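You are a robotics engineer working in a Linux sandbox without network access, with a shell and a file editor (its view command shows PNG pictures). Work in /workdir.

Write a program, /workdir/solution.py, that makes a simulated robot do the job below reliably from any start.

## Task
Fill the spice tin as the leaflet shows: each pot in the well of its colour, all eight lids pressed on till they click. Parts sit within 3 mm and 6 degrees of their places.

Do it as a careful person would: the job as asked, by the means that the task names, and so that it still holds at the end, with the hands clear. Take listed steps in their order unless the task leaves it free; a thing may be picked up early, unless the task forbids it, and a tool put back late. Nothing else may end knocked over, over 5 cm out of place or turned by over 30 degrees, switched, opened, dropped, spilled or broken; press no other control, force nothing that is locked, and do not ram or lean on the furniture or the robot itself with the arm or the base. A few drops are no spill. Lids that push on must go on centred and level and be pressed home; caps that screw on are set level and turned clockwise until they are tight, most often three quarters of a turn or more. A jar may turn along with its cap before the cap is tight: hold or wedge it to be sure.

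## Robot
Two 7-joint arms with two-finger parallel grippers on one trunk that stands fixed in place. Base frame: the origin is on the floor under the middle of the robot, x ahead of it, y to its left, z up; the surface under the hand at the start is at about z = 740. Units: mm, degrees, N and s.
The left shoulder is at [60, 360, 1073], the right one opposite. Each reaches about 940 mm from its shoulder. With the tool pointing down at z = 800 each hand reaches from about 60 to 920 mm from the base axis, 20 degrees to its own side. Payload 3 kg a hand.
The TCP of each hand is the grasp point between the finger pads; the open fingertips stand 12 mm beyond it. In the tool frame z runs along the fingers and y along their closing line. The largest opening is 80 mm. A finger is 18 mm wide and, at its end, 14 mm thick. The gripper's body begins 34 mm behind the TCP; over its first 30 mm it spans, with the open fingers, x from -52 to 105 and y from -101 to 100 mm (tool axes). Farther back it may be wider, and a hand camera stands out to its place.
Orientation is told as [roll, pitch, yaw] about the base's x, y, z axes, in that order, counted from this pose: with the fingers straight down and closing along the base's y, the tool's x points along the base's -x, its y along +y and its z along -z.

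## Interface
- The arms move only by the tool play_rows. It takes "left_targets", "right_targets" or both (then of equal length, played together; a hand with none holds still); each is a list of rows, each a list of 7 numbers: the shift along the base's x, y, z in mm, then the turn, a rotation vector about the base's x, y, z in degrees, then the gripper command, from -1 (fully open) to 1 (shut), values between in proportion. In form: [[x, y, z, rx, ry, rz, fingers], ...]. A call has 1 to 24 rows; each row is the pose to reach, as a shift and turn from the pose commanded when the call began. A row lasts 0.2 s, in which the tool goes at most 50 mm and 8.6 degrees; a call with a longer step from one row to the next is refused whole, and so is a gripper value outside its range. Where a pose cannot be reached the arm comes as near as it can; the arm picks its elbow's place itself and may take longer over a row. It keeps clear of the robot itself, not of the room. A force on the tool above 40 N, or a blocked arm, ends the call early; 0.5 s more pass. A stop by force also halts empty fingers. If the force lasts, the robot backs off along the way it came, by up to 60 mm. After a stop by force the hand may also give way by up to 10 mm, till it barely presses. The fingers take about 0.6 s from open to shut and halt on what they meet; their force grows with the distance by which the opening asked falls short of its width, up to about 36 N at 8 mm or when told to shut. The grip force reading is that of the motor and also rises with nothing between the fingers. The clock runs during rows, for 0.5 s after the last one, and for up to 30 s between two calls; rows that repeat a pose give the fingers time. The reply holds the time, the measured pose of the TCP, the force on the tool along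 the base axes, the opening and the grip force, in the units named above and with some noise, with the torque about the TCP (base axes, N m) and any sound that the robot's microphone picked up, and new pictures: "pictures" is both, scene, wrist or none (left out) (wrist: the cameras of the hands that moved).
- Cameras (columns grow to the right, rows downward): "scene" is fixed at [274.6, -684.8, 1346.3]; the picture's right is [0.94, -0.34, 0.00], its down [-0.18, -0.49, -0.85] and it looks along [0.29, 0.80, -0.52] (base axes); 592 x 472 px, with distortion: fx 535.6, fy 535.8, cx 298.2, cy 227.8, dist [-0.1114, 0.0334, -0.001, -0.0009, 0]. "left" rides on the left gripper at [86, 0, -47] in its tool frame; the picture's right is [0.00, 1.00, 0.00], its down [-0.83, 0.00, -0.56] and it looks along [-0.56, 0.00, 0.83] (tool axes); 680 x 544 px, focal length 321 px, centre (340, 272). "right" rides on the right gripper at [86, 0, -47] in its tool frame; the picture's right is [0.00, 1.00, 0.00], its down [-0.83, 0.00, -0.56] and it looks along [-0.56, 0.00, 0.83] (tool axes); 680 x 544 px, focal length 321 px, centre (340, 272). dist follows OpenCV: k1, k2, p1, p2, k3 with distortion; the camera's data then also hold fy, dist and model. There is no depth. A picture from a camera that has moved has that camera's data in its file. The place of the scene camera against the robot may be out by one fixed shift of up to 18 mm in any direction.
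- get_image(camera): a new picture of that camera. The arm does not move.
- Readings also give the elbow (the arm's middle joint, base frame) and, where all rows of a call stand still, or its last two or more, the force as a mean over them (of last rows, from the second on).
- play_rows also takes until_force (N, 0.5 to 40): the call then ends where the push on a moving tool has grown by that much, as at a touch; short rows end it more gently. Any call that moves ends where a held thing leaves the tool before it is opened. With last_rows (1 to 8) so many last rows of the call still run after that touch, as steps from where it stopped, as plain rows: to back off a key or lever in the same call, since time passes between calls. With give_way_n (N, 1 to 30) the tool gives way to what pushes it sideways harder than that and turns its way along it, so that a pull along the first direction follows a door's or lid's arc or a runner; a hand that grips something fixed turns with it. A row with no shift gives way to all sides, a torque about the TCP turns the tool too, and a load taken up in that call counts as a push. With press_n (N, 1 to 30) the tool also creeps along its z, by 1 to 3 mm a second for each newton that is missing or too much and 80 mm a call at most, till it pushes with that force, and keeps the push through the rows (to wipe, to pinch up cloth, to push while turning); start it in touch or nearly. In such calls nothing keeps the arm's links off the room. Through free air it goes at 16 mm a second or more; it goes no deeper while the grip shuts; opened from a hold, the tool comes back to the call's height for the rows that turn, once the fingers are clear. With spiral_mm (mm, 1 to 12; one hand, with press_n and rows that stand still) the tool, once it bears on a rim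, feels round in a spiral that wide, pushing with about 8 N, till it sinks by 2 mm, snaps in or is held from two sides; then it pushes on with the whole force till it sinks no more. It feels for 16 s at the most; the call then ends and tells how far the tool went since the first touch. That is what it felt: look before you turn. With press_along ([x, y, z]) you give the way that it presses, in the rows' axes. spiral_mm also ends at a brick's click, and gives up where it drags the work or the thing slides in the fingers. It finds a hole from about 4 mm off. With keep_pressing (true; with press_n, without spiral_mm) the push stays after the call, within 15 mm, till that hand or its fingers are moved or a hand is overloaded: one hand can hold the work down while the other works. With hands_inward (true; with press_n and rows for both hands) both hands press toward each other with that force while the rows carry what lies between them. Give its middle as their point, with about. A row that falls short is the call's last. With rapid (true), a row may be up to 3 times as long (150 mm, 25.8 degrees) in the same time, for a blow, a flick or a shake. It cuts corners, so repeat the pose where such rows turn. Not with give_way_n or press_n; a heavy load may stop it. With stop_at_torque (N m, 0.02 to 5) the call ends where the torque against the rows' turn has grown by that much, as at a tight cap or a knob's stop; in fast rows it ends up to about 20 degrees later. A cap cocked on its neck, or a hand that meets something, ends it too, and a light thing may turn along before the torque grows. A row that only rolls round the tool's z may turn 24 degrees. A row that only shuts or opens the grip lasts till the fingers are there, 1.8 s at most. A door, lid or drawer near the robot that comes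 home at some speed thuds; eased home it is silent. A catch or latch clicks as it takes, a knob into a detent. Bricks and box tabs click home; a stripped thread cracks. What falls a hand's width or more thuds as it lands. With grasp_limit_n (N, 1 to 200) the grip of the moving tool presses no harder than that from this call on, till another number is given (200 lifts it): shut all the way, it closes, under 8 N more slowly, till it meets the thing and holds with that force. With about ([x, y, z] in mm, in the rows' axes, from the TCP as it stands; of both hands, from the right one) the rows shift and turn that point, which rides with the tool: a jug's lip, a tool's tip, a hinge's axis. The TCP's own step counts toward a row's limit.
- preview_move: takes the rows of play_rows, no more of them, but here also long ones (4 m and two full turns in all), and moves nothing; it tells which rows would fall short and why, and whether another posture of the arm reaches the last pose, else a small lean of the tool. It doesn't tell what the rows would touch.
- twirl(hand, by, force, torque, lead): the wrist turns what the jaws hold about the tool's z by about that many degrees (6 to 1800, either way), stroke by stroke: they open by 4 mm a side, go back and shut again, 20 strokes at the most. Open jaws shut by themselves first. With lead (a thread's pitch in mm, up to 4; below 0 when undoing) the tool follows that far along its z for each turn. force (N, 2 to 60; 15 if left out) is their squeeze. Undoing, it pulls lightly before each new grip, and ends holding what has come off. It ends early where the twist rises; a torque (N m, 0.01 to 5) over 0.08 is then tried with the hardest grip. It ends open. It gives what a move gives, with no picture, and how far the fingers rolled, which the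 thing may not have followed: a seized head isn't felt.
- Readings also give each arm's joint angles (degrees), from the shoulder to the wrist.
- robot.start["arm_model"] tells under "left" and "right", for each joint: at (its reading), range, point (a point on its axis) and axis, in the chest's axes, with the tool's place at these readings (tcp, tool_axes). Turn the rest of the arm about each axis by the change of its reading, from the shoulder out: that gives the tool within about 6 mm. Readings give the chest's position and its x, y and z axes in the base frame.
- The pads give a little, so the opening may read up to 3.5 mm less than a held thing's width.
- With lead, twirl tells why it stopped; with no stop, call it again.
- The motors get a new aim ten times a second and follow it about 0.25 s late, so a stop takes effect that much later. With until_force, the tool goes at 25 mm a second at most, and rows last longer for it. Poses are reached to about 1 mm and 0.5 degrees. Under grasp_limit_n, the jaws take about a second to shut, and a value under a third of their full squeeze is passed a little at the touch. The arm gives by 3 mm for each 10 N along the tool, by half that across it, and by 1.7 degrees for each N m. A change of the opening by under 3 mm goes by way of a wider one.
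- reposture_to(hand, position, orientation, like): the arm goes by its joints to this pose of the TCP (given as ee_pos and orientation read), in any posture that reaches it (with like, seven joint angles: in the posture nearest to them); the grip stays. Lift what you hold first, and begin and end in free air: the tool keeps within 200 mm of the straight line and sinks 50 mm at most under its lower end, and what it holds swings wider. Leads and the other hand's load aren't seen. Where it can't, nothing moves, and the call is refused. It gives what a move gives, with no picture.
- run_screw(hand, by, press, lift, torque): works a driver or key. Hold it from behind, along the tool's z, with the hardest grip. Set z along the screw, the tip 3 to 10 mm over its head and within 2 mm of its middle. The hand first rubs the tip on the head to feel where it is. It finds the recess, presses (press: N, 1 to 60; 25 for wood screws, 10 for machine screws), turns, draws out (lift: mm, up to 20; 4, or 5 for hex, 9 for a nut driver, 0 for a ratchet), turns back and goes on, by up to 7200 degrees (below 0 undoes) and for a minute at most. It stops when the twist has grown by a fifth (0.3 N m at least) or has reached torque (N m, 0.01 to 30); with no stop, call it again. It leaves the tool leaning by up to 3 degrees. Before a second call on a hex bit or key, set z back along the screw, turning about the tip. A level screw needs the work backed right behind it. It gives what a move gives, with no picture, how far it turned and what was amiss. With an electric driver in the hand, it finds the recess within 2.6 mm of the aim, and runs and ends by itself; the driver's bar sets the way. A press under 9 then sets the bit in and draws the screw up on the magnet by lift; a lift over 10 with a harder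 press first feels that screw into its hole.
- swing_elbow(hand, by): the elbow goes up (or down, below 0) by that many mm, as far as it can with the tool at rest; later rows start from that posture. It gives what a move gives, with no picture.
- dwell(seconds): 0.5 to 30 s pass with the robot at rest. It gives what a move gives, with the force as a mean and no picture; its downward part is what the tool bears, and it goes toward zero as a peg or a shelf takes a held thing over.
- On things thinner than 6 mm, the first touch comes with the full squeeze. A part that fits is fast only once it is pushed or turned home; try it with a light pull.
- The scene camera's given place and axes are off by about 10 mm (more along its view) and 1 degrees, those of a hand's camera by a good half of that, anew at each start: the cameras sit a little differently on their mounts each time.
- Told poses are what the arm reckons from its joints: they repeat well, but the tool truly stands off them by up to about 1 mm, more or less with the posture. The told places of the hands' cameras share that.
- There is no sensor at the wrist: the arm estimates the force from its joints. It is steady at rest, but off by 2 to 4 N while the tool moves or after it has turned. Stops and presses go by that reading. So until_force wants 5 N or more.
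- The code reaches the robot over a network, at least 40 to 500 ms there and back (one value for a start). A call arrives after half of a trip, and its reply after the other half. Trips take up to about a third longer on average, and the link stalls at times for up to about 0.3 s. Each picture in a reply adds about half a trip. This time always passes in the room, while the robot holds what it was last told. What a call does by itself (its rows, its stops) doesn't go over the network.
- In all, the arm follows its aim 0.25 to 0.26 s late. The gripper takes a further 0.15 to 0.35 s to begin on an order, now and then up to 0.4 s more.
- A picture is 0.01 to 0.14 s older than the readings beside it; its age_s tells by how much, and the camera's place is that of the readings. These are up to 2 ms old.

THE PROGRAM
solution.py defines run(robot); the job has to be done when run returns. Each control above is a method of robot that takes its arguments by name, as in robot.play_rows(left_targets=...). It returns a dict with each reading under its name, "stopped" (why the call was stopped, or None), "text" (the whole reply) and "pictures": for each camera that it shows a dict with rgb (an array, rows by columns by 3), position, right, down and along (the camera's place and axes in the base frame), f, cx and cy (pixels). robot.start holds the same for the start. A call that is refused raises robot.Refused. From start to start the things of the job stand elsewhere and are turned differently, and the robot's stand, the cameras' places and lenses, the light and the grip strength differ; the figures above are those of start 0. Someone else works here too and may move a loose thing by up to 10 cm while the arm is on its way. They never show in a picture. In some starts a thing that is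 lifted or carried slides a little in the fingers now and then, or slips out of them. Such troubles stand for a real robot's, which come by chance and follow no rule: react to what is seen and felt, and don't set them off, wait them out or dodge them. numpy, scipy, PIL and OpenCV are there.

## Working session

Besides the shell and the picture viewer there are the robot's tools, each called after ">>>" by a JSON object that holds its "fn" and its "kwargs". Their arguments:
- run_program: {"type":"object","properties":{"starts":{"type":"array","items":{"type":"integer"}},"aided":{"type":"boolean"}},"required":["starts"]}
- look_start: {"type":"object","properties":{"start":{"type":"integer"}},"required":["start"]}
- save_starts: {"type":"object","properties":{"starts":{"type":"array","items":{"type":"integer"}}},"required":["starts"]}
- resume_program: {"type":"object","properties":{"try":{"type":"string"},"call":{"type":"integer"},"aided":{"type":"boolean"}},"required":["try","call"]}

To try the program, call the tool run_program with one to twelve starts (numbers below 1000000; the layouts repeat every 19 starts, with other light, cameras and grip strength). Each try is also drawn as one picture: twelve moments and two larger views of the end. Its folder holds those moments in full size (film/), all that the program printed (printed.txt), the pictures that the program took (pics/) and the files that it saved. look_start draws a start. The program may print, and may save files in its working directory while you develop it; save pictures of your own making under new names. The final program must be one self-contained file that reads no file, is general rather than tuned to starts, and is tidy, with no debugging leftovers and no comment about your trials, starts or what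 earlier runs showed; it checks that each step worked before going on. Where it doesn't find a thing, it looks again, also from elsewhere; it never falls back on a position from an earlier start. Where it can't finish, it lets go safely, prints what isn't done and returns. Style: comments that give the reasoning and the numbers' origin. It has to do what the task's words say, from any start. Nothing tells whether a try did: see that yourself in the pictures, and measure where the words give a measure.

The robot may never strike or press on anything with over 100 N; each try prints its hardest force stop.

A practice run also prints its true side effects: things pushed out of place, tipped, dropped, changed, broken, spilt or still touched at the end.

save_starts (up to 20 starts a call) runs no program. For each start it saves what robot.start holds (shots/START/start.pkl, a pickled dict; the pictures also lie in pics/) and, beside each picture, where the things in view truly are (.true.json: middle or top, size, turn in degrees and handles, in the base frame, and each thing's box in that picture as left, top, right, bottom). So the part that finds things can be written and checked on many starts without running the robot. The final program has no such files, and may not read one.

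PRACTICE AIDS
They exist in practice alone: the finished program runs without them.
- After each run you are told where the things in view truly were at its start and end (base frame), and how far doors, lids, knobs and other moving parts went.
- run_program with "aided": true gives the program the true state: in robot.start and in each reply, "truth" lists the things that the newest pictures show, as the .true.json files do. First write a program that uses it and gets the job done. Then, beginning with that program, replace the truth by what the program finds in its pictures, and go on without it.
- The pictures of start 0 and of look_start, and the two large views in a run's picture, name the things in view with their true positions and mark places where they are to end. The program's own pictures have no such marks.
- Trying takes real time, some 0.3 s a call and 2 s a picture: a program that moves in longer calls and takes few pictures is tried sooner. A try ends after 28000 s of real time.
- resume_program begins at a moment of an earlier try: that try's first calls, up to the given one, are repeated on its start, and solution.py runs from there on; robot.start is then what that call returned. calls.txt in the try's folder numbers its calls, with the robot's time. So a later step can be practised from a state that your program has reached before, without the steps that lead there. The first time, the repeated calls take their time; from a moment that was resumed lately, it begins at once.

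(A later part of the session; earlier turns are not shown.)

```bash
cd /workdir && cat src/c_find.py
```

```text
# ----------------------------------------------------------------------- finding the parts

# Support of true parts is 0.6 to 0.85; that of a part's outline on a look-alike is under 0.6.
CLEAR, LIKELY, FAINT = 0.7, 0.5, 0.35


def ring_centres(view, radius, z):
    """Where the view shows something like a circle of this radius on the level z, and how well."""
    step = 1.0 if radius < 50 else 2.0
    corner = view.camera.p[:2] - 400 * step ** 0.5          # farther off, the view is too slanting
    flat, valid = view.from_above(corner, (int(800 / step ** 0.5),) * 2, z, step)
    field = edge_field(flat) * valid[..., None]
    half = int(radius / step) + 3
    rows, columns = np.mgrid[-half:half + 1, -half:half + 1]
    ring = np.exp(-(np.hypot(rows, columns) - radius / step) ** 2 / 1.5)
    angle = 2 * np.arctan2(rows, columns)
    score = sum(cv2.filter2D(field[..., i], -1, wave(angle) * ring / ring.sum(), borderType=cv2.BORDER_CONSTANT)
                for i, wave in enumerate((np.cos, np.sin)))
    peaks = np.argwhere((score == cv2.dilate(score, np.ones((21, 21)))) & (score > 0.2))
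    return [(score[tuple(peak)], np.r_[corner + step * peak, z]) for peak in peaks]


def explains(thing, eye, centre):
    """Whether a circle seen from the eye about this centre is just one of the thing's own."""
    tubes = thing.shape.tubes
    axis_points = thing.pose.apply(np.linspace(tubes[:, [0, 1, 4]], tubes[:, [0, 1, 5]], 4))
    return np.linalg.norm(np.cross(axis_points - eye, unit(centre - eye)), axis=-1).min() < 9


def nearest_views(views, point, others=(), count=4):
    """The nearest views, those first in which the point's surroundings are free to see."""
    around = point + 20 * towards(np.arange(0, 360, 45))
    return sorted(views, key=lambda view: np.linalg.norm(view.camera.p - point)
                  - 400 * view.shows(around, others).mean())[:count]


def attitudes(yaws, pitches=(0,), rolls=(0,)):
    return Rotation.from_euler("ZYX", grid(yaws, pitches, rolls), degrees=True).as_matrix()


def spun(thing, views, others=(), most=180):
    """The thing turned about its own axis, by so much at the most, to where its outline fits best."""
    if thing.shape.round:
        return thing
    # A measure across the board's edge (12 high, 88 from the bowl) slopes by up to 9 degrees.
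    slopes = (0, -4.5, 4.5, -9, 9) if most == 180 and not thing.shape.large else (0,)
    return best_turn(thing, thing.pose.R @ attitudes(range(-most, most + 1), slopes), views, others)


def settle(thing, views, others=(), tipped=True):
    """The best fit near the thing's pose, and its support: flat on table or board, else leaning."""
    eye, top = views[0].camera.p, thing.shape.tubes[0, 5] * Z
    sight = thing.pose.apply(top) - eye
    results = []
    for level in (TABLE, BOARD):
        foot = eye + sight * (level + top[2] - eye[2]) / sight[2] - top
        flat = fit(thing.at(upright(foot, thing.pose.yaw)), views, others, FLAT)
        results.append((flat, support(flat, views, others)))
    starts = [thing] if max(value for _, value in results) < CLEAR else []
    if tipped and starts:
        # Try it tipped every way about the circle that was seen, nearer and farther as well.
        shifts = grid((-1.5, 0, 1.5), (-1.5, 0, 1.5), range(-9, 10, 3)) @ [X, Y, sight / sight[2]]
        leaning = []
        for tilt, angle in itertools.product((12, 24), range(0, 360, 45)):
            pose = Pose(eye + sight, turn(tilt * towards(angle))) @ upright(-top, thing.pose.yaw)
            leaning.append(best_shift(thing.at(pose), shifts, views, others))
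        starts += sorted(leaning, key=lambda start: -support(start, views, others))[:3]
    for start in starts:
        free = fit(start, views, others)
        results.append((free, support(free, views, others) - 0.04))     # freedom alone gains this much
    return max(results, key=lambda result: result[1])


def unexplained(views, spots, count):
    """The few spots above which the views show the most edges that run in all directions."""
    strengths, spots = [], np.array(spots)
    for view in views:
        field = view.blurred(1.5).field
        size = np.linalg.norm(field, axis=2, keepdims=True)
        mean = cv2.GaussianBlur(np.dstack([size, field]) * size, (0, 0), 16)
        varied = sample(mean[..., 0] - np.hypot(mean[..., 1], mean[..., 2]), view.project(spots + 20 * Z))
        strengths.append(np.where(view.shows(spots + 20 * Z), np.log(varied + 1e-3), np.nan))
    strengths = np.array(strengths) - np.nanmedian(strengths)
    score, best = np.nansum(strengths, 0) / (np.isfinite(strengths).sum(0) + 1), []
    for _ in range(count):
        best.append(spots[score.argmax()])
        score[apart(spots.T, best[-1]) < 40] = -np.inf
    return best


def tilted_all_round(tilts, spacing):
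    return np.concatenate([attitudes(np.arange(0, 360, spacing / max(np.sin(np.radians(tilt)), 0.01)), [tilt])
                           for tilt in tilts])


# A round part may lie any way. A measure rests on a face or a side, and its handle may be propped up.
ANY_WAY = tilted_all_round(range(0, 181, 18), 15)
MEASURE_WAYS = attitudes(range(0, 360, 5), (0, -20), (0, 84, -84, 180))


def tumbled(shape, spot, views, others, across=range(-28, 29, 4), up=(0, 12)):
    """The best fit of a small part in any attitude, lying at one of these distances from the spot."""
    shifts = grid(across, across, up)
    soft = [view.blurred(2.2 * view.focal / np.linalg.norm(view.camera.p - spot)) for view in views]
    starts = []
    for R in ANY_WAY if shape.round else MEASURE_WAYS:
        foot = np.r_[R[:2, 2] * shape.height / 2, (shape.points @ R[2]).min()]
        starts.append(best_shift(Thing("", shape, Pose(spot - foot, R)), shifts, soft, others))
    starts.sort(key=lambda start: -support(start, soft, others, 300))
    fits = [fit(start, views, others, (5, 5, 2, 8, 8, 8), (7, 5, 3, 2, 1.5)) for start in starts[:12]]
    return max(fits, key=lambda thing: support(thing, views, others, 300) * has_room(thing, others))


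def propped(shape, spot, views, others):
    """The best fit of a large part that may lean on something near the spot: by its rim, then by its knob."""
    radius, level = shape.tubes[0, [3, 5]]
    rim = Shape(lines=[radius * towards(angle + np.array([-2, 2])) + level * Z for angle in range(0, 360, 18)])
    knob = Shape(shape.tubes[~shape.tubes[:, :2].any(1) & (shape.tubes[:, 3] < 20)])
    soft = [view.blurred(3.5 * view.focal / np.linalg.norm(view.camera.p - spot)) for view in views]
    coarse = grid(range(-91, 92, 7), range(-91, 92, 7), range(0, 120, 9))
    fine = grid(*[np.arange(-18, 19, 1.5)] * 3)
    rims = [best_shift(Thing("", rim, Pose(spot, R)), coarse, soft) for R in tilted_all_round(range(0, 41, 8), 8)]
    rims.sort(key=lambda guess: -support(guess, soft))
    knobs = [best_shift(Thing("", knob, fit(guess, views, widths=(12, 9, 6, 4)).pose), fine, views)
             for guess in rims[:12]]
    top = max(knobs, key=lambda guess: support(guess, views)).pose @ Pose(shape.height * Z)
    rocked = [Thing("", shape, top @ Pose(R=R) @ Pose(-shape.height * Z))
              for R in attitudes([0], range(-10, 11, 2), range(-10, 11, 2))]
    return fit(spun(max(rocked, key=lambda guess: support(guess, views)), views, others), views, others)


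def which_end_up(pot, views, others, dropped):
    """The pot as it is or turned over.

    Its ends look much alike, but one that stands shows its spice, and only a drop puts it on its head.
    """
    def merit(guess):
        spice = support(Thing("", SPICE_SURFACE, guess.pose), views, [guess, *others])
        standing = 0.3 * (spice - FAINT) if dropped else 1
        return support(guess, views, others, 300) + (0 if guess.fallen else standing)
    return max(pot, fit(pot.at(pot.pose @ Pose(POT.height * Z, turn(180 * X))), views, others), key=merit)


def identify(suspect, views, others, dropped):
    """The part as close views show it in the suspect's place, or None if there is none."""
    others = nearby(others, suspect.middle, suspect.shape)
    views = nearest_views(views, suspect.middle, others)
    spot = np.r_[suspect.middle[:2], max(suspect.points[:, 2].min(), TABLE + 8)]
    thing = tumbled(suspect.shape, spot, views, others, range(-15, 16, 3), range(-8, 9, 4))
    if thing.shape is POT:
        thing = which_end_up(thing, views, others, dropped)
    if not thing.fallen:
        thing = settle(thing, views, others, tipped=False)[0]
    return thing if support(thing, views, others) > LIKELY and has_room(thing, others) else None


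def is_gone(thing, views, others):
    """Whether near views have the thing's place in sight, and yet do not show it."""
    views = [view for view in nearest_views(views, thing.middle, others, 3)
             if view.shows(thing.points, others).mean() > 0.7 and np.linalg.norm(view.camera.p - thing.middle) < 400]
    return len(views) > 1 and support(fit(thing, views, others, (2, 2, 1, 1, 1, 2)), views, others) < FAINT


def has_room(thing, others):
    """Whether the thing could really be there, and not in the table or in another part."""
    return thing.points[:, 2].min() > TABLE - 5 and not any(
        np.linalg.norm(thing.middle - other.middle) < 15 or distance_to(other, thing.points).min() < -7
        for other in others if not other.shape.large)


def nearby(things, point, shape):
    return [thing for thing in things if apart(thing.pose.p, point) < thing.shape.radius + shape.radius + 90]


def search(shapes, views, others=(), farthest=np.inf, levels=((TABLE + BOARD) / 2,)):
    """One thing for each of the shapes, as far as the views show them, none of them an 'other'.

    Each sighting of a shape's main circle is fitted in several views. Clear cases are taken
    at once; the doubtful rest is then also tried tipped, and competes by support.
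    """
    wanted, found = list(shapes), []
    sightings = [(value, shape, view.camera.p, centre)
                 for shape in dict.fromkeys(shapes) for view in views for level in levels
                 for value, centre in ring_centres(view, shape.tubes[0, 3], level + shape.tubes[0, 5])]
    sightings.sort(key=lambda sighting: -sighting[0])

    def take(thing):
        taken = any(np.linalg.norm(thing.middle - old.middle) < 22 for old in (*found, *others) if old.shape is not TIN)
        if thing.shape in wanted and thing.middle[0] < farthest and not taken:
            wanted.remove(thing.shape)
            found.append(thing)

    for tipped in (False, True):
        doubtful = []
        for _, shape, eye, centre in sightings:
            known, tried = [*others, *found], [thing for thing, _ in doubtful if thing.shape is shape]
            if shape not in wanted or len(tried) > 24 or any(explains(old, eye, centre) for old in known):
                continue
            if sum(explains(old, eye, centre) for old in tried) > 1:
                continue
            known = nearby(known, centre, shape)
            near = nearest_views(views, centre, known)
            along_sight = np.outer(range(-12, 13), centre - eye) / (centre - eye)[2]
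            thing = best_shift(Thing("", shape, Pose(centre - shape.tubes[0, 5] * Z)), along_sight, near, known)
            thing, value = settle(spun(thing, near, known), near, known, tipped)
            if value > CLEAR:
                take(thing)
            else:
                doubtful.append((thing, value))
    for thing, value in sorted(doubtful, key=lambda result: -result[1]):
        if value > LIKELY:
            take(thing)
    return found


def simplest(guesses, views, others=()):
    """Of fits with ever more freedom, a later one wins only if it fits clearly better."""
    values = [support(guess, views, others) - 0.07 * rank for rank, guess in enumerate(guesses)]
    return guesses[np.argmax(values)]


def in_the_hand(load, view, others):
    """The load as the view shows it: as it was or slid down, else shifted and swung between the pads."""
    held = load.at(view.hand @ load.pose)
    closing, axis = view.hand.R[:, 1], held.pose.R[:, 2]
    axes = np.c_[np.cross(closing, axis), closing, axis]
    guesses = []
    for shift, swing, roll in ((0, 0, 0), (2, 3, 0), (7, 21, 0), (1, 6, 6)):
        # The rounded knob of a large part can also roll on the pads, once the part has met something.
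        if roll and (not load.shape.large or max(support(guess, [view], others) for guess in guesses) > LIKELY):
            break
        spin = swing * (view.gap > 20 and not load.shape.round)     # held by its bowl, a measure can turn too
        swung = [view.hand @ Pose(R=R) @ load.pose @ upright((0, 0, 0), yaw) for yaw in {-spin, 0, spin}
                 for R in attitudes([0], range(-swing, swing + 1, 3), range(-roll, roll + 1, 2))]
        slides = grid(np.arange(-shift, shift + 0.1, 0.5), [-0.5, 0, 0.5], np.arange(-14, 3, 0.5)) @ axes.T
        starts = [best_shift(load.at(pose), slides, [view], others) for pose in swung]
        start = max((spun(start, [view], others, spin // 2) for start in starts),
                    key=lambda guess: support(guess, [view], others))
        freedom = shift, 0.3 + roll / 3, 3, 0.3 + roll, swing, 3
        guesses.append(fit(start, [view], others, freedom, (6, 4, 3, 2, 2), axes))
    return simplest(guesses, [view], others)


def in_or_askew(due, views, others):
    """The part that the views show where this one is due, in its seat or askew on it, or None."""
    shifts = grid(range(-7, 8), range(-7, 8), np.arange(0, 13, 1.5))
    tilts = [0 * Z, *(7 * towards(np.arange(0, 360, 60))), *(15 * towards(np.arange(0, 360, 45)))]
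    askew = []
    for tilt in tilts:
        start = due.at(Pose(due.pose.p, turn(tilt * min(1, 40 / due.shape.radius)) @ due.pose.R))
        askew.append(fit(best_shift(start, shifts, views, others), views, others))
    flat = fit(due, views, others, (2, 2, 0, 0, 0, 2), (6, 4, 3, 2))
    # An empty seat's circles can lend a measure or a tipped pot a support of 0.45.
    blinkered = [view.without(others) for view in views]
    trials = ((flat, FAINT if due.shape.round else LIKELY),
              (max(askew, key=lambda guess: support(guess, blinkered, others)), LIKELY))
    guesses = [guess for guess, least in trials if support(guess, blinkered, others) > least]
    return simplest(guesses, views, others) if guesses else None


def colour_of(points, views, others):
    """Median red/green, blue/green and brightness (log scale) of the points in the views."""
    colours = [sample(view.image, view.project(points))[view.shows(points, others)] for view in views]
    red, green, blue = np.log(np.median(np.vstack([*colours, (128, 128, 128)]), 0) + 8)
    return np.array([red - green, blue - green, green / 2])


# Mean colour_of each spice and of each well's floor; light and camera change them by about 0.1.
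SPICE_COLOURS = {"salt": (0, 0, 2.6), "chilli": (0.8, -0.15, 2.0), "turmeric": (0.3, -1.15, 2.45),
                 "mustard": (0.1, 0, 1.95), "curry leaf": (-0.2, -0.4, 2.2), "dal": (0.25, -0.8, 2.4),
                 "cumin": (0.15, -0.2, 2.15)}
WELL_COLOURS = {"salt": (0, 0, 2.5), "chilli": (0.55, -0.05, 2.05), "turmeric": (0.2, -1.15, 2.3),
                "mustard": (0, 0, 1.8), "curry leaf": (-0.55, -0.55, 2.2), "dal": (0.55, -0.5, 2.1),
                "cumin": (0.2, -0.1, 2.05)}
PATCH = 18 * towards(np.arange(0, 360, 10))         # inside a pot's or well's rim, outside a lid's knob


def name_pots(pots, names, views, others):
    """Give each pot one of the names, so that the spices' colours agree best over all."""
    if not pots:
        return
    colours = [colour_of(pot.pose.apply(PATCH + 36.5 * Z), nearest_views(views, pot.middle), others) for pot in pots]
    misfit = [[np.sum((colour - SPICE_COLOURS[name]) ** 2) for name in names] for colour in colours]
    for i, j in zip(*linear_sum_assignment(misfit)):
        pots[i].name = names[j]


def turned_by_colour(tin, views, filled=()):
    """The wells' outline repeats every 60 degrees: take the turn at which their colours agree."""
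    def misfit(pose):
        total = 0
        for name, at in WELLS.items():
            z, expected = (41, SPICE_COLOURS[name]) if name in filled else (8, WELL_COLOURS[name])
            total += np.sum((colour_of(pose.apply(at + PATCH + z * Z), views, [Thing("", TIN, pose)]) - expected) ** 2)
        return total
    return tin.at(min((tin.pose @ upright((0, 0, 0), yaw) for yaw in range(0, 360, 60)), key=misfit))


class Room:
    """The board, the wall at the table's left end and the leaflet that leans behind the board."""

    SIZE = np.array([335, 850])         # of the board, which lies square to the table

    def __init__(self, views, tin):
        corner, size = np.round(tin.pose.p[:2] - (330, 700)), (560, 1400)
        boardlike = np.zeros(size, np.float32)
        for view in views:
            flat, valid = view.from_above(corner, size, BOARD)
            warmth = np.ma.array((flat[..., 0] - flat[..., 2]) / (flat[..., 0] + flat[..., 2] + 1), mask=~valid)
            # Grey board lies just in front of the tin, bare wood at the near end of this window.
            grey, wood = np.ma.median(warmth[165:225, 550:850]), np.ma.median(warmth[:70, 450:950])
            share = (warmth - grey) / (wood - grey)
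            boardlike += np.ma.clip(1 - 3 * abs(share), -1, 1).filled(0)
        sums = cv2.boxFilter(boardlike, -1, tuple(self.SIZE[::-1]), anchor=(0, 0), borderType=cv2.BORDER_CONSTANT)
        self.middle = corner + np.unravel_index(np.argmax(sums), size) + self.SIZE / 2
        self.snags = []                 # the hand's poses at which something has gone wrong

    @property
    def far_corner(self):
        return self.middle + self.SIZE / 2

    @property
    def leaflet(self):
        """Beyond this x, the leaflet's foot and drawings can pass for parts."""
        return self.far_corner[0] + 12

    @property
    def wall(self):
        """The table, and with it the free room, ends at this y."""
        return self.far_corner[1] + 175

    def edge_pieces(self):
        """Short boxes that cover the board's edge."""
        corners = np.c_[self.middle + self.SIZE / 2 * [(-1, -1), (1, -1), (1, 1), (-1, 1), (-1, -1)], np.zeros(5)]
        post = slab(-8, 8, -8, 8, TABLE) + slab(-8, 8, -8, 8, BOARD)
        posts = np.linspace(corners[:-1], corners[1:], 15)[:, :, None] + post
        return np.concatenate([posts[:-1], posts[1:]], 2).reshape(-1, 16, 3)

    def off_board(self, points):
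        """How far outside the board's outline the points are; negative inside."""
        return (abs(np.asarray(points)[..., :2] - self.middle) - self.SIZE / 2).max(-1)

    def clearance(self, points):
        x, y, z = np.moveaxis(points, -1, 0)
        # The leaflet's foot is at least 15 behind the board, and it leans back by 30 degrees.
        return np.minimum.reduce([z - TABLE, np.maximum(z - BOARD, self.off_board(points) - 2),
                                  self.far_corner[0] + 15 + 0.57 * (z - TABLE) - x, self.wall - y])
```

```bash
cd /workdir && sed -n 1,360p src/f_job.py
```

```text
# ------------------------------------------------------------------------------- the job

# A lid's skirt, and the force with which it is pressed: a margin over the 5 and 13 N at which it snaps on.
PRESSES = {POT_LID: (6, 14), BIG_LID: (10, 23)}


class Slot:
    """A place for a thing of this name, in the tin or on the part in another slot."""

    def __init__(self, name, shape, at, on=None, label=None):
        self.name, self.shape, self.at, self.on, self.label = name, shape, np.array(at), on, label or name
        self.filled = False

    @property
    def seat(self):
        """The part's pose in the tin's frame."""
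        return self.on.seat.shifted(self.at) if self.on else Pose(self.at)


class Job:
    def __init__(self, robot):
        readings = dict(robot.start)
        self.arms = {side: Arm(robot, side, readings) for side in SIDES}
        self.arm = self.arms["left"]    # the one at work
        self.tin = self.room = self.picked_from = None
        self.scans = itertools.count()
        self.slid = np.zeros(3)         # how far the tin has been slid out of the way
        self.loose = []                 # the parts found so far that are neither held nor in their slots
        self.pots = [Slot(name, POT, at + WELL_FLOOR * Z, label=name + " pot") for name, at in WELLS.items()]
        self.lids = [Slot("pot lid", POT_LID, LID_SEAT * Z, pot, pot.label + "'s lid") for pot in self.pots]
        self.plate = Slot("inner plate", PLATE, LEDGE * Z)
        self.measures = [Slot("purple measure", PURPLE, (*PURPLE_RING, PLATE_TOP), self.plate),
                         Slot("steel measure", STEEL, (*STEEL_RING, PLATE_TOP), self.plate)]
        self.big_lid = Slot("big lid", BIG_LID, BIG_LID_SEAT * Z)
        self.slots = [*self.pots, *self.lids, self.plate, *self.measures, self.big_lid]

    # What is where

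    def part_in(self, slot):
        return Thing(slot.name, slot.shape, self.tin.pose @ slot.seat)

    def seated(self):
        return [self.part_in(slot) for slot in self.slots if slot.filled]

    def others(self, thing=None):
        return [other for other in (self.tin, *self.seated(), *self.loose) if other is not thing]

    def in_tin(self, thing):
        return apart(thing.middle, self.tin.pose.p) < TIN.radius

    def use(self, side):
        """That arm, with the other one out of its way."""
        for arm in self.arms.values():
            if arm.side != side or arm.flipped:
                arm.park()
        self.arm = self.arms[side]
        return self.arm

    # Looking

    def get_bearings(self):
        """Calibrate both cameras and find tin and board, from high above the table's near edge."""
        views = []
        for spread in (0, 60):
            for side, sign in SIDES.items():
                arm, own = self.use(side), []
                arm.set_opening(80)
                for x, y, z, pitch in ((500, 300, 1120, 10), (560, 240, 1080, 22), (560, 100, 1100, 5)):
                    arm.travel(Pose((x + spread, sign * (y - spread), z), turn(pitch * Y)))
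                    own.append(arm.look())
                self.calibrate(arm, own)
                views += own
            for tin in search([TIN], views):
                self.tin = Thing("tin", TIN, turned_by_colour(tin, nearest_views(views, tin.middle)).pose)
                self.room = Room(views, tin)
                self.arms["left"].wall = self.room.wall
                return views
        raise Setback("the tin is not to be seen")

    def calibrate(self, arm, views):
        mount, value = find_mount(views)
        if value < LIKELY:
            raise Setback(f"the {arm.side} camera does not show its fingers")
        arm.mount = mount
        for view in views:
            view.set_mount(mount)

    def scan(self, points, times, views=()):
        """Take pictures until each point is in so many of them, counting the given ones."""
        def sees(view):
            sight = view.camera.p - points
            return view.shows(points, [self.tin]) & (np.linalg.norm(sight, axis=1) < np.minimum(430, 1.5 * sight[:, 2]))

        lacking = np.full(len(points), times) - sum(sees(view) for view in views)
        offset = 25 * towards(137 * next(self.scans))           # no two scans look from the same places
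        poses = [Pose(offset + (x, y, 990), turn(yaw * Z) @ turn(pitch * Y))
                 for x in range(480, 841, 60) for y in self.room.middle[1] + np.arange(-420, 421, 70)
                 for yaw, pitch in ((0, 20), (0, 0), (0, -15), (-75, 0), (75, 0))]
        R, p = np.array([pose.R for pose in poses]), np.array([pose.p for pose in poses])
        options = []
        for side, cost in costs(R, p, np.full(len(p), 80), [self.tin], self.room).items():
            arm = self.arms[side]
            arm.set_opening(80)
            trial = arm.look()
            for i in np.flatnonzero(cost < 2):
                trial.camera = poses[i] @ arm.mount
                options.append((side, poses[i], sees(trial)))
        chosen = []
        while options:
            gains = [lacking.clip(0) @ seen / (1 + abs(pose.yaw) / 300) for _, pose, seen in options]
            side, pose, seen = options[np.argmax(gains)]
            if lacking.clip(0) @ seen < 0.015 * len(points):
                break
            chosen.append((side, pose))
            lacking -= seen
            options = [option for option in options if apart(option[1].p, pose.p) > 1]
        fresh = []
        for side, pose in sorted(chosen, key=lambda entry: (entry[0], entry[1].p[1])):
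            self.use(side).travel(pose)
            fresh.append(self.arms[side].look())
        return [*views, *fresh]

    def table_points(self, beside=170):
        """Points over the board and this far to its front and sides; the table ends some 180 from it."""
        (x, y), (half_x, half_y) = self.room.middle, self.room.SIZE / 2
        return grid(np.arange(x + half_x, x - half_x - beside - 10, -30),
                    np.arange(y - half_y - beside, y + half_y + beside + 10, 30), [BOARD + 15])

    def missing(self):
        """The empty slots for which no part is known."""
        spare, slots = [thing.name for thing in self.loose], []
        for slot in self.slots:
            if not slot.filled:
                if slot.name in spare:
                    spare.remove(slot.name)
                else:
                    slots.append(slot)
        return slots

    def standing(self, views, **options):
        """The missing parts that the views show about upright: large ones first, as they bear small circles."""
        for large in (True, False):
            shapes = [slot.shape for slot in self.missing() if slot.shape.large == large]
            yield from search(shapes, views, self.others(), self.room.leaflet, **options)

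    def blinkered(self, views):
        return [view.without(self.others(), self.room.edge_pieces()) for view in views]

    def suspects(self, views, area):
        """What may be a missing part: standing on the table, on other things, or lying any way."""
        yield from self.standing(views)
        yield from self.standing(views, levels=BOARD + np.array([18, 42, 66, 90]))
        shapes = list(dict.fromkeys(slot.shape for slot in self.missing()))
        if not shapes:
            return
        views, guesses = self.blinkered(views), []
        spots = (area[:, None] * (1, 1, 0) + grid((-10, 0, 10), (-10, 0, 10), [TABLE])).reshape(-1, 3)
        plain = [view.without([], [thing.points for thing in self.loose if thing.shape.radius < 30]) for view in views]
        odd = unexplained(plain, spots[apart(spots.T, self.tin.pose.p) > TIN.radius + 10], 8)
        floors = {self.tin.pose.p[2] + WELL_FLOOR, *(thing.points[:, 2].max().round() - 10 for thing in self.seated())}
        inside = [np.r_[self.tin.pose.apply(0.8 * at)[:2], z] for at in WELLS.values() for z in sorted(floors)[-2:]]
        for shape in shapes:
            for spot in (spots.mean(0), *odd[:2]) if shape.large else (*odd, *inside):
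                if apart(area.T, spot).min() < 40:
                    others = nearby(self.others(), spot, shape)
                    near = nearest_views(views, spot + 20 * Z, () if shape.large else others)
                    guess = (propped if shape.large else tumbled)(shape, spot, near, others)
                    if shape.large or guess.points[:, 0].max() < self.room.leaflet:
                        guesses.append((support(guess, near, others), guess))
        guesses.sort(key=lambda entry: -entry[0])
        yield from (guess for value, guess in guesses[:4] if value > FAINT)

    def views_round(self, thing):
        """Close, slanting views of the thing from both of its ends and both sides, as far as the arms reach."""
        views, swerves = [], np.arange(-40, 41, 10)
        for angle in sorted(wrap(heading(thing.pose.R[:, 2]) + np.arange(0, 360, 90))):
            R, p = attitudes(angle + swerves), thing.middle - 40 * towards(angle + swerves)
            p[:, 2] = max(thing.middle[2] + 75, TRAVEL_LEVEL + FINGERTIP)
            cost, side, i = min((cost + abs(swerves[i]) / 8 + 3 * (side != self.arm.side), side, i)
                                for side, table in costs(R, p, np.full(len(p), 80), self.others(), self.room).items()
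                                for i, cost in enumerate(table))
            if cost < np.inf:
                self.use(side).travel(Pose(p[i], R[i]))
                views.append(self.arm.look())
        return views

    def add(self, thing):
        thing.name = next(slot.name for slot in self.missing() if slot.shape is thing.shape)
        self.loose.append(thing)

    def name_new_pots(self, old, views):
        names = {thing.name for thing in (*old, *self.seated())}
        name_pots([thing for thing in self.loose if thing.shape is POT and thing not in old],
                  [name for name in WELLS if name not in names], views, self.others())

    def confirm(self, suspect, views):
        """The part that is really there, or None. A small one gets a closer look, which adds to the views."""
        if suspect.shape.large:
            near = self.blinkered(nearest_views(views, suspect.middle))
            return suspect if support(suspect, near, self.others(), 300) > FAINT else None
        views += self.views_round(suspect)
        dropped = any(arm.dropped for arm in self.arms.values())
        thing = identify(suspect, self.blinkered(views), self.others(), dropped)
        return thing if thing and thing.middle[0] < self.room.leaflet else None

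    def search_area(self, area):
        """Scan the area, forget what is no longer there, and check whatever may be a missing part."""
        views = self.scan(area, 3)
        self.loose = [thing for thing in self.loose if not is_gone(thing, views, self.others(thing))]
        old = list(self.loose)
        for suspect in self.suspects(list(views), area):
            if any(slot.shape is suspect.shape for slot in self.missing()):
                thing = self.confirm(suspect, views)
                if thing:
                    self.add(thing)
        self.name_new_pots(old, views)

    def find_missing(self, near=None):
        """Search round where something was last; failing that, the whole table."""
        points = self.table_points()
        for area in ([] if near is None else [points[apart(points.T, near) < 170]]) + [points]:
            if self.missing() and len(area):
                self.search_area(area)

    def filled_tin(self):
        """The tin with all that sits in it, as one thing."""
        def gathered(kind):
            parts = [getattr(slot.shape, kind) + tube(0, *slot.seat.p[[2, 2]], 0, slot.seat.p)
                     for slot in self.slots if slot.filled]
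            return np.vstack([getattr(TIN, kind), *parts])
        return Thing("tin", Shape(gathered("tubes"), gathered("blocks")), self.tin.pose)

    def track_tin(self, views, others=()):
        """Bring the tin's pose up to date; say whether it was seen about where it was."""
        views = nearest_views(views, self.tin.middle, count=3)
        seen = fit(self.filled_tin(), views, others, (5, 5, 0.5, 0, 0, 5), widths=(7, 5, 3, 2, 1.5, 1.5))
        if support(seen, views, others) < 0.3:
            return False
        self.tin.pose = seen.pose
        return True

    def views_of_tin(self, side=None):
        """Two close views of the tin, by the arm at work unless the other one is much nearer."""
        side = side or min(SIDES, key=lambda s: apart(self.tin.pose.p, SHOULDERS[s]) - 100 * (s == self.arm.side))
        arm, views = self.use(side), []
        out = heading(self.tin.pose.p - SHOULDERS[side])
        back = max(30, apart(self.tin.pose.p, SHOULDERS[side]) - 770)
        arm.set_opening(80)
        for yaw in (-35, 35):
            arm.travel(upright(self.tin.pose.p - back * towards(out) + 190 * Z, out + yaw))
            views.append(arm.look())
        return views

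    def locate_tin(self, views):
        """Track the tin in these views; if it has been moved, seek its wall and then its turn."""
        covered = any(thing.shape.large and self.in_tin(thing) for thing in self.loose)
        if self.track_tin(views, self.loose) or covered:
            return
        points = self.table_points()
        views = self.scan(points[apart(points.T, self.tin.pose.p) < 200], 2, views)
        for wall in search([TIN_WALL], views, self.loose):
            views = nearest_views(views, wall.middle)
            tin = spun(self.filled_tin().at(upright(wall.pose.p)), views)
            if not self.plate.filled:
                tin = turned_by_colour(tin, views, [slot.name for slot in self.pots if slot.filled])
            self.tin.pose = tin.pose
        if not self.track_tin(views, self.loose):
            raise Setback("the tin is not to be seen")

    def recheck(self, thing, views):
        """Refine a loose thing's pose in close views, unless it is hidden from them."""
        others, steps = self.others(thing), np.arange(-6, 6.1, 0.75)
        if sum(len(outline(thing, view, others)[0]) for view in views) < 55:
            return
        seen = best_shift(thing, grid(steps, steps, [0]), views, others)
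        if not thing.shape.round:
            seen = best_turn(seen, attitudes(np.arange(-24, 24, 0.4)) @ seen.pose.R, views, others)
        seen = fit(seen, views, others, FLAT if thing.pose.tilt < 0.1 else (3, 3, 0.2, 0.5, 0.5, 3))
        if support(seen, views, others) < FAINT:
            raise Setback("it is not where it was")
        thing.pose = seen.pose

    def check_load(self):
        """Find the load's pose in the hand from a new picture; return both."""
        arm, view = self.arm, self.arm.look()
        held = in_the_hand(arm.load, view, [self.tin])
        arm.load.pose = view.hand.inverse() @ held.pose
        return view, held

    def part_at(self, slot, views):
        """The part that the views show in or on the slot, or None."""
        self.track_tin(views, [self.part_in(slot)])
        return in_or_askew(self.part_in(slot), views, [self.tin, *self.seated()])

    def accept(self, thing, slot):
        """Mark the slot as filled if the thing sits in it within the task's 3 mm and 6 degrees."""
        due = self.part_in(slot)
        offset = due.pose.inverse() @ thing.pose
        askew = max(offset.tilt, 0 if slot.shape.round else abs(offset.yaw))
        if np.linalg.norm(thing.middle - due.middle) < 3 and askew < 6:
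            slot.at = slot.at + offset.p * (1, 1, 0)
            slot.filled = True
        return slot.filled

    # Planning

    def plan(self, thing, slot):
        """The arm, the grasp and, if the slot cannot be served from where the thing is, a stopover."""
        others = self.others(thing)
        here = grasp_costs(thing, others, self.room)
        there = grasp_costs(thing.at(self.tin.pose @ slot.seat), others, self.room, thing.shape is POT)
        cost, side, grasp = best_carry(thing.shape, here, there)
        best = cost, side, grasp, None
        if cost > 10 and all(min(table.min() for table in end.values()) < np.inf for end in (here, there)):
            for pose in self.stopovers(thing)[:10]:
                between = grasp_costs(thing.at(pose), others, self.room)
                first, side, grasp = best_carry(thing.shape, here, between)
                cost = max(first, best_carry(thing.shape, between, there)[0]) + 4
                if cost < best[0]:
                    best = cost, side, grasp, pose
        return best

    def stopovers(self, thing, side=None):
        """A few free, level places for the thing, the handiest first: for both arms, or close to the one."""
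        sides, handy = ([side], 480) if side else (SIDES, 680)
        footprint = thing.shape.points[::5] * (1, 1, 0)
        others = [other for other in (self.tin, *self.loose) if other is not thing]
        yaws = (thing.pose.yaw,) if thing.shape.round else range(0, 360, 45)
        options = []
        for x, y, yaw in itertools.product(range(420, 760, 20), range(-300, 451, 25), yaws):
            pose = upright((x, y, BOARD), yaw)
            outside = self.room.off_board(pose.apply(footprint))
            if outside.max() > -6:                              # not wholly on the board
                if outside.min() < 20 or outside.max() > 190:   # across its edge, or the table's
                    continue
                pose = pose.at_height(TABLE)
            free = min(distance_to(other, pose.apply(footprint)).min() for other in others)
            if free > 15 and min(apart(pose.p, PARKED[s] * (1, -1, 1)) for s in sides) > HANDS_APART + 10:
                reach = max(apart(pose.p, SHOULDERS[s]) for s in sides)
                unhandy = max(reach - handy, 460 - reach, 0)
                options.append((unhandy - 2 * min(free, 100) + 0.1 * apart(pose.p, thing.pose.p), pose))
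        places = []
        for _, pose in sorted(options, key=lambda option: option[0]):
            if all(apart(pose.p, old.p) > 100 or abs(wrap(pose.yaw - old.yaw)) > 1 for old in places):
                places.append(pose)
        return places[:30]

    # Handling

    def pick(self, thing, grasps, grasp, slack=4.5):
        """Look closely, grip and check the grip. If that fails, the thing counts as missing."""
        arm, hold, width = self.arm, grasps.pose(grasp), grasps.width[grasp]
        hand = thing.pose @ hold
        gaps = width + np.linspace(WIDE, NARROW, 6)
        free = clearance(np.tile(hand.R, (6, 1, 1)), np.tile(hand.p, (6, 1)), gaps, self.others(), self.room)
        arm.set_opening(gaps[np.argmax(np.minimum(free, 2.5).round(1))])
        way_out = unit(Z - hand.R[2, 1] * hand.R[:, 1])         # as upright as the pads allow
        arm.travel(hand.shifted(90 * way_out))
```

```bash
cd /workdir && sed -n 360,680p src/f_job.py
```

```text
        arm.travel(hand.shifted(90 * way_out))
        self.loose.remove(thing)
        far = arm.look()
        self.recheck(thing, [far])
        if arm.feel_to((thing.pose @ hold).shifted(32 * way_out)) > 3:
            raise Setback("something is in the hand's way")
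        near = arm.look()
        self.recheck(thing, [near])
        self.recheck(thing, [near, far])
        if arm.feel_to(thing.pose @ hold, step=3) > 3:
            raise Setback("something is in the hand's way")
        arm.shut()
        if not max(width - slack, 2) < arm.gap < width + 2:     # the pads give by up to 3.5
            raise Setback("the fingers missed it")
        arm.load, self.picked_from = thing.at(arm.pose.inverse() @ thing.pose), thing.pose
        if grasps is not GRASPS[thing.shape]:
            arm.load = lined_up(arm.load, arm.gap)
        if self.in_tin(thing) and not thing.shape.large:
            self.clear_the_ledge()

    def clear_the_ledge(self):
        """Draw the load away from the tin's wall, or it would lift the tin by the ledge (93.3 inside)."""
        outward = (self.arm.pose.apply(self.arm.load.points) - self.tin.pose.p) * (1, 1, 0)
        farthest = max(outward, key=np.linalg.norm)
        if np.linalg.norm(farthest) > 92:
            self.arm.feel_to(self.arm.pose.shifted(4 * Z - 6 * unit(farthest)), step=2)

    def best_spin(self, goal, attitude=None):
        """The least cost of bringing the load to the goal, and the load's turn about the goal's axis for it."""
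        arm = self.arm
        spins = [upright((0, 0, 0), spin) @ (attitude or Pose())
                 for spin in (ALL_ROUND if arm.load.shape.round or attitude else (0,))]
        poses = [goal @ spin @ arm.load.pose.inverse() for spin in spins]
        R, p = np.array([pose.R for pose in poses]), np.array([pose.p for pose in poses])
        cost = costs(R, p, np.full(len(p), arm.gap + NARROW), self.others(), self.room)[arm.side]
        return cost.min(), spins[cost.argmin()]

    def lower_to(self, pose):
        """Bring the load down to this pose, or till it touches."""
        hand = pose @ self.arm.load.pose.inverse()
        self.arm.travel(hand)
        if self.arm.feel_to(hand.shifted(10 * Z)) < 3:
            self.arm.feel_to(hand.shifted(-1 * Z), force=6, step=1.5)

    def set_down(self, places):
        """Stand the load on the first of the places that suits the way it is held."""
        arm = self.arm
        for place in places:
            cost, spin = self.best_spin(place)
            if cost < np.inf:
                arm.travel(place @ spin @ arm.load.pose.inverse())
                self.check_load()
                self.lower_to(place @ spin)
                self.loose.append(arm.let_go().at(place))
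                return
        self.topple()

    def topple(self):
        """Let the load go as nearly upright and as low as the hand allows, so that it tips onto its foot."""
        arm, hold, options = self.arm, self.arm.load.pose.inverse(), []
        (release,), (level,) = release_costs(arm.load.shape, hold.R[None], hold.p[None])
        places = self.stopovers(arm.load.at(arm.pose @ arm.load.pose), arm.side)
        for i, place in itertools.product(np.argsort(release)[:8], places):
            pose = Pose(level[i] * Z, RELEASES[i]) @ arm.load.pose
            cost, spin = self.best_spin(place, upright(pose.p * (1, 1, 0), pose.yaw).inverse() @ pose)
            options.append((release[i] + cost + places.index(place) / 5, place @ spin))
        cost, pose = min(options, key=lambda option: option[0], default=(np.inf, None))
        if cost == np.inf:
            raise Setback("there is no place to put it down")
        self.lower_to(pose)
        thing, arm.load = arm.load.at(pose), None
        arm.set_opening(arm.gap + WIDE)
        if abs(hold.R[2, 1]) > 0.9 and not thing.shape.round:
            # A measure on its side can only be held by its faces: a fingertip tips it over instead.
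            arm.move(arm.pose.at_height(thing.points[:, 2].max() + FINGERTIP - 6))
            arm.feel_to(arm.pose.shifted(-(WIDE / 2 + BODIES[thing.shape][0]) * unit(thing.pose.R[:, 2] * (1, 1, 0))))
        arm.feel_to(arm.pose.shifted(50 * arm.pose.R[:, 2]))    # what leans on the hand slides off it
        arm.travel(upright(arm.pose.p, arm.pose.yaw))
        self.find_missing(pose.p)

    def stand_up(self, thing):
        """Take a fallen or cramped thing to a free place and turn it as far toward upright as one grasp allows."""
        choices = [(fallen_grasps(thing), 4.5)] if thing.fallen else []
        for grasps, slack in (*choices, (rough_grasps(thing, self.tin), 30)):
            tables = grasp_costs(thing, self.others(thing), self.room, grasps=grasps)
            cost, side, grasp = min((np.min(table + grasps.cost), side, np.argmin(table + grasps.cost))
                                    for side, table in tables.items())
            if cost < np.inf:
                self.use(side)
                self.pick(thing, grasps, grasp, slack)
                return self.topple()
        self.loose.remove(thing)
        raise Setback("the hand cannot get at it")

    def take_aim(self):
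        """Update load and tin from one picture of both; say whether the load has kept its place."""
        before = self.arm.load.pose
        view, held = self.check_load()
        if not held.shape.large and not self.track_tin([view], [held]):
            raise Setback("the tin is not where it was")
        slide = before.inverse() @ self.arm.load.pose
        return np.linalg.norm(slide.p) < 3 and np.linalg.norm(turn_vector(slide.R)) < 4

    def lower_into(self, slot):
        """Aim twice, lower, and press a lid; say whether the part went home."""
        arm = self.arm
        seat = slot.seat.shifted(pot_drop(arm.load.pose.tilt) * Z) if slot.shape is POT else slot.seat
        cost, spin = self.best_spin(self.tin.pose @ seat)
        if cost == np.inf:
            raise Setback("it cannot be put in as it is held")

        def aim(above):
            return (self.tin.pose @ seat @ spin @ arm.load.pose.inverse()).shifted(above * Z)

        arm.travel(aim(60))
        if not self.take_aim() or arm.feel_to(aim(24)) > 3 or not self.take_aim():
            return False
        arm.move(aim(20))
        if slot.shape not in PRESSES:
            home = arm.feel_to(aim(0), force=7, step=1.5) < 3
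            if not home and slot is self.plate:
                # Caught on the rim, it leans toward the tin's true middle: go that way by less than its play.
                lean = self.check_load()[1].pose.R[:, 2] * (1, 1, 0)
                self.tin.pose = self.tin.pose.shifted(0.7 * unit(lean))
            return home
        skirt, force = PRESSES[slot.shape]
        if arm.feel_to(aim(skirt), force=7, step=2) < 3:
            arm.feel_to(aim(-0.8 * force), force, step=1.5)     # the arm gives by some 0.6 mm a newton
        return arm.clicked

    def put_in(self, slot):
        arm = self.arm
        if not any(self.lower_into(slot) for _ in range(3)):
            raise Setback("it did not go home")
        arm.let_go()
        arm.set_opening(80)
        # Plate and measures have more play, and one view tells their height poorly.
        seen = self.part_at(slot, [arm.look()] if slot.shape.round else self.views_of_tin())
        if not seen or not self.accept(seen, slot):
            raise Setback("it is not seen to sit right")

    def cost_if_slid(self, by, thing, slot):
        """The cost of bringing the thing to its slot, were the tin shifted by so much."""
        start, self.tin.pose = self.tin.pose, self.tin.pose.shifted(by)
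        cost = self.plan(thing, slot)[0]
        self.tin.pose = start
        return cost

    def room_for(self, thing, slot, cost):
        """The shift of the tin, on the board, that best lowers that cost, or None."""
        best = cost, None
        for distance, angle in itertools.product(range(45, 171, 25), (180, 155, 205, 135, 225, 120, 240, 90, 270)):
            by = distance * towards(angle)
            way = self.tin.pose.p + np.linspace(by / 5, by, 5)
            free = all(distance_to(other, way, TIN.radius).min() > 4 for other in self.loose)
            if free and self.room.off_board(way[-1]) < 5 - TIN.radius and distance / 10 + 5 < best[0]:
                cost = self.cost_if_slid(by, thing, slot) + distance / 10
                if cost < best[0]:
                    best = cost, by
        return best[1]

    def slide_tin(self, by):
        """By its wall or, once the inner plate sits inside that and keyed to it, by the plate's knob."""
        if self.plate.filled:
            handle, grasps = self.part_in(self.plate), GRASPS[PLATE]
        else:
            handle, grasps = self.tin, wall_grasps(heading(by) - self.tin.pose.yaw)
        riding = [thing.at(thing.pose.shifted(by)) for thing in (self.tin, *self.seated())]
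        here = grasp_costs(handle, self.others(), self.room, grasps=grasps)
        there = grasp_costs(handle.at(handle.pose.shifted(by)), self.loose + riding, self.room, grasps=grasps)
        cost, side, grasp = best_carry(handle.shape, here, there, grasps)
        if cost == np.inf:
            raise Setback("the tin cannot be slid")
        arm, hold = self.use(side), self.tin.pose.inverse() @ handle.pose @ grasps.pose(grasp)
        opening = grasps.width[grasp] + 2 * NARROW
        arm.set_opening(opening)
        arm.travel((self.tin.pose @ hold).shifted(70 * Z))
        if not self.track_tin([arm.look()]):
            raise Setback("the tin is not where it was")
        if arm.feel_to(self.tin.pose @ hold) > 3:
            raise Setback("something is in the hand's way")
        arm.shut()
        start = arm.pose
        arm.feel_to(start.shifted(by), force=20)
        went = (arm.pose.p - start.p) * (1, 1, 0)
        self.tin.pose, self.slid = self.tin.pose.shifted(went), self.slid + went
        arm.set_opening(opening)
        arm.move(arm.pose.shifted(70 * Z))
        self.locate_tin(self.views_of_tin())

    def choose(self, slot):
        """The part for the slot, if one is known.

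        One that lies in the tin goes first, as it is in the way. Otherwise the lids farthest
        from the left arm go to the wells nearest the right.
        """
        things = sorted((thing for thing in self.loose if thing.name == slot.name),
                        key=lambda thing: -apart(thing.pose.p, SHOULDERS["left"]))
        things = [thing for thing in things if self.in_tin(thing)] or things
        slots = sorted((other for other in self.slots if other.name == slot.name and not other.filled),
                       key=lambda other: apart(self.tin.pose.apply(other.seat.p), SHOULDERS["right"]))
        return things[min(slots.index(slot), len(things) - 1)] if things else None

    def advance(self, slot):
        """One step that brings a part nearer to the slot."""
        thing = self.choose(slot)
        if not thing:
            raise Setback("it is not to be seen")
        if slot is self.big_lid:        # the tin goes back to its place first, as far as the lid can follow
            for by in np.outer(np.arange(np.linalg.norm(self.slid), 25, -20), -unit(self.slid)):
                if self.cost_if_slid(by, thing, slot) < np.inf:
                    return self.slide_tin(by)
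        cost, side, grasp, stopover = self.plan(thing, slot)
        if not thing.fallen and (cost == np.inf or (cost > 18 and slot in self.measures)):
            by = self.room_for(thing, slot, cost)
            if by is not None:
                return self.slide_tin(by)
        if cost == np.inf and (thing.fallen or thing.shape.round) and not thing.shape.large:
            return self.stand_up(thing)
        if cost == np.inf:
            self.loose.remove(thing)
            raise Setback("the hand cannot get at it")
        if slot.shape.large and not stopover:
            # Once held, it hides the tin. The plate has 1 mm of play, about as much as the arms disagree.
            self.locate_tin(self.views_of_tin(side))
        self.use(side)
        self.pick(thing, GRASPS[thing.shape], grasp)
        if stopover:
            self.set_down([stopover])
        else:
            self.put_in(slot)

    def free_hand(self):
        """Put down what is still held, and lift the hand clear."""
        arm = self.arm
        if arm.load:
            self.set_down(self.stopovers(arm.load.at(arm.pose @ arm.load.pose)) or [self.picked_from])
        elif arm.opening == 0:
            arm.set_opening(arm.gap + NARROW)
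        arm.move(arm.over(arm.pose))

    def recover(self, slot):
        """After a setback, find out anew where the tin and the part are."""
        last_seen = self.arm.pose.p
        self.free_hand()
        slot.filled = slot.shape in PRESSES and any(arm.clicked for arm in self.arms.values())
        views = self.views_of_tin()
        if not slot.shape.large:
            self.locate_tin(views)
        lost = any(other.name == slot.name for other in self.missing())
        if lost and not slot.filled and apart(last_seen, self.part_in(slot).pose.p) < 90:
            seen = self.confirm(self.part_in(slot), views) if slot.shape is POT else self.part_at(slot, views)
            if seen:
                self.loose.append(Thing(slot.name, slot.shape, seen.pose))
        self.find_missing(last_seen)
        thing = self.choose(slot) if not slot.filled else None
        if thing and slot.shape not in PRESSES and self.accept(thing, slot):    # it fell into place
            self.loose.remove(thing)

    def fill(self, slot):
        for arm in self.arms.values():
            arm.clicked = arm.dropped = False
        upset = False
        for _ in range(12):
            try:
                if upset:
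                    self.recover(slot)
                upset = False
                if not slot.filled:
                    self.advance(slot)
                if slot.filled:
                    return
            except Setback as setback:
                print(f"{slot.label}: {setback}")
                self.room.snags.append(self.arm.pose)
                upset = True
        raise Setback(f"the {slot.label} could not be put in")

    def survey(self):
        views = self.get_bearings()
        views = self.scan(self.table_points(beside=90), 3, views)
        self.track_tin(views)
        for thing in self.standing(views):
            self.add(thing)
        self.name_new_pots([], views)
        self.find_missing()

    def work(self):
        """The leaflet's order. Among pots and lids the far ones go first, while the view is free."""
        def far_first(slots):
            return sorted(slots, key=lambda slot: -self.part_in(slot).pose.p[0])

        self.survey()
        for slot in (self.pots[0], *far_first(self.pots[1:]), *far_first(self.lids),
                     self.plate, *self.measures, self.big_lid):
            self.fill(slot)

    def wind_up(self):
        """End with both hands empty and clear, whatever went before."""
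        with contextlib.suppress(Setback):
            self.free_hand()
        with contextlib.suppress(Setback):
            if self.arm.load:
                self.arm.feel_to(self.arm.pose.at_height(TABLE), force=6)
                self.arm.let_go()
        for arm in self.arms.values():
            with contextlib.suppress(Setback):
                arm.park()


def run(robot):
    job = Job(robot)
    try:
        job.work()
    except Setback as setback:
        print(f"Stopped: {setback}.")
    finally:
        job.wind_up()
    undone = [slot.label for slot in job.slots if not slot.filled]
    print("Not done: " + ", ".join(undone) if undone else "The tin is filled and shut.")
```

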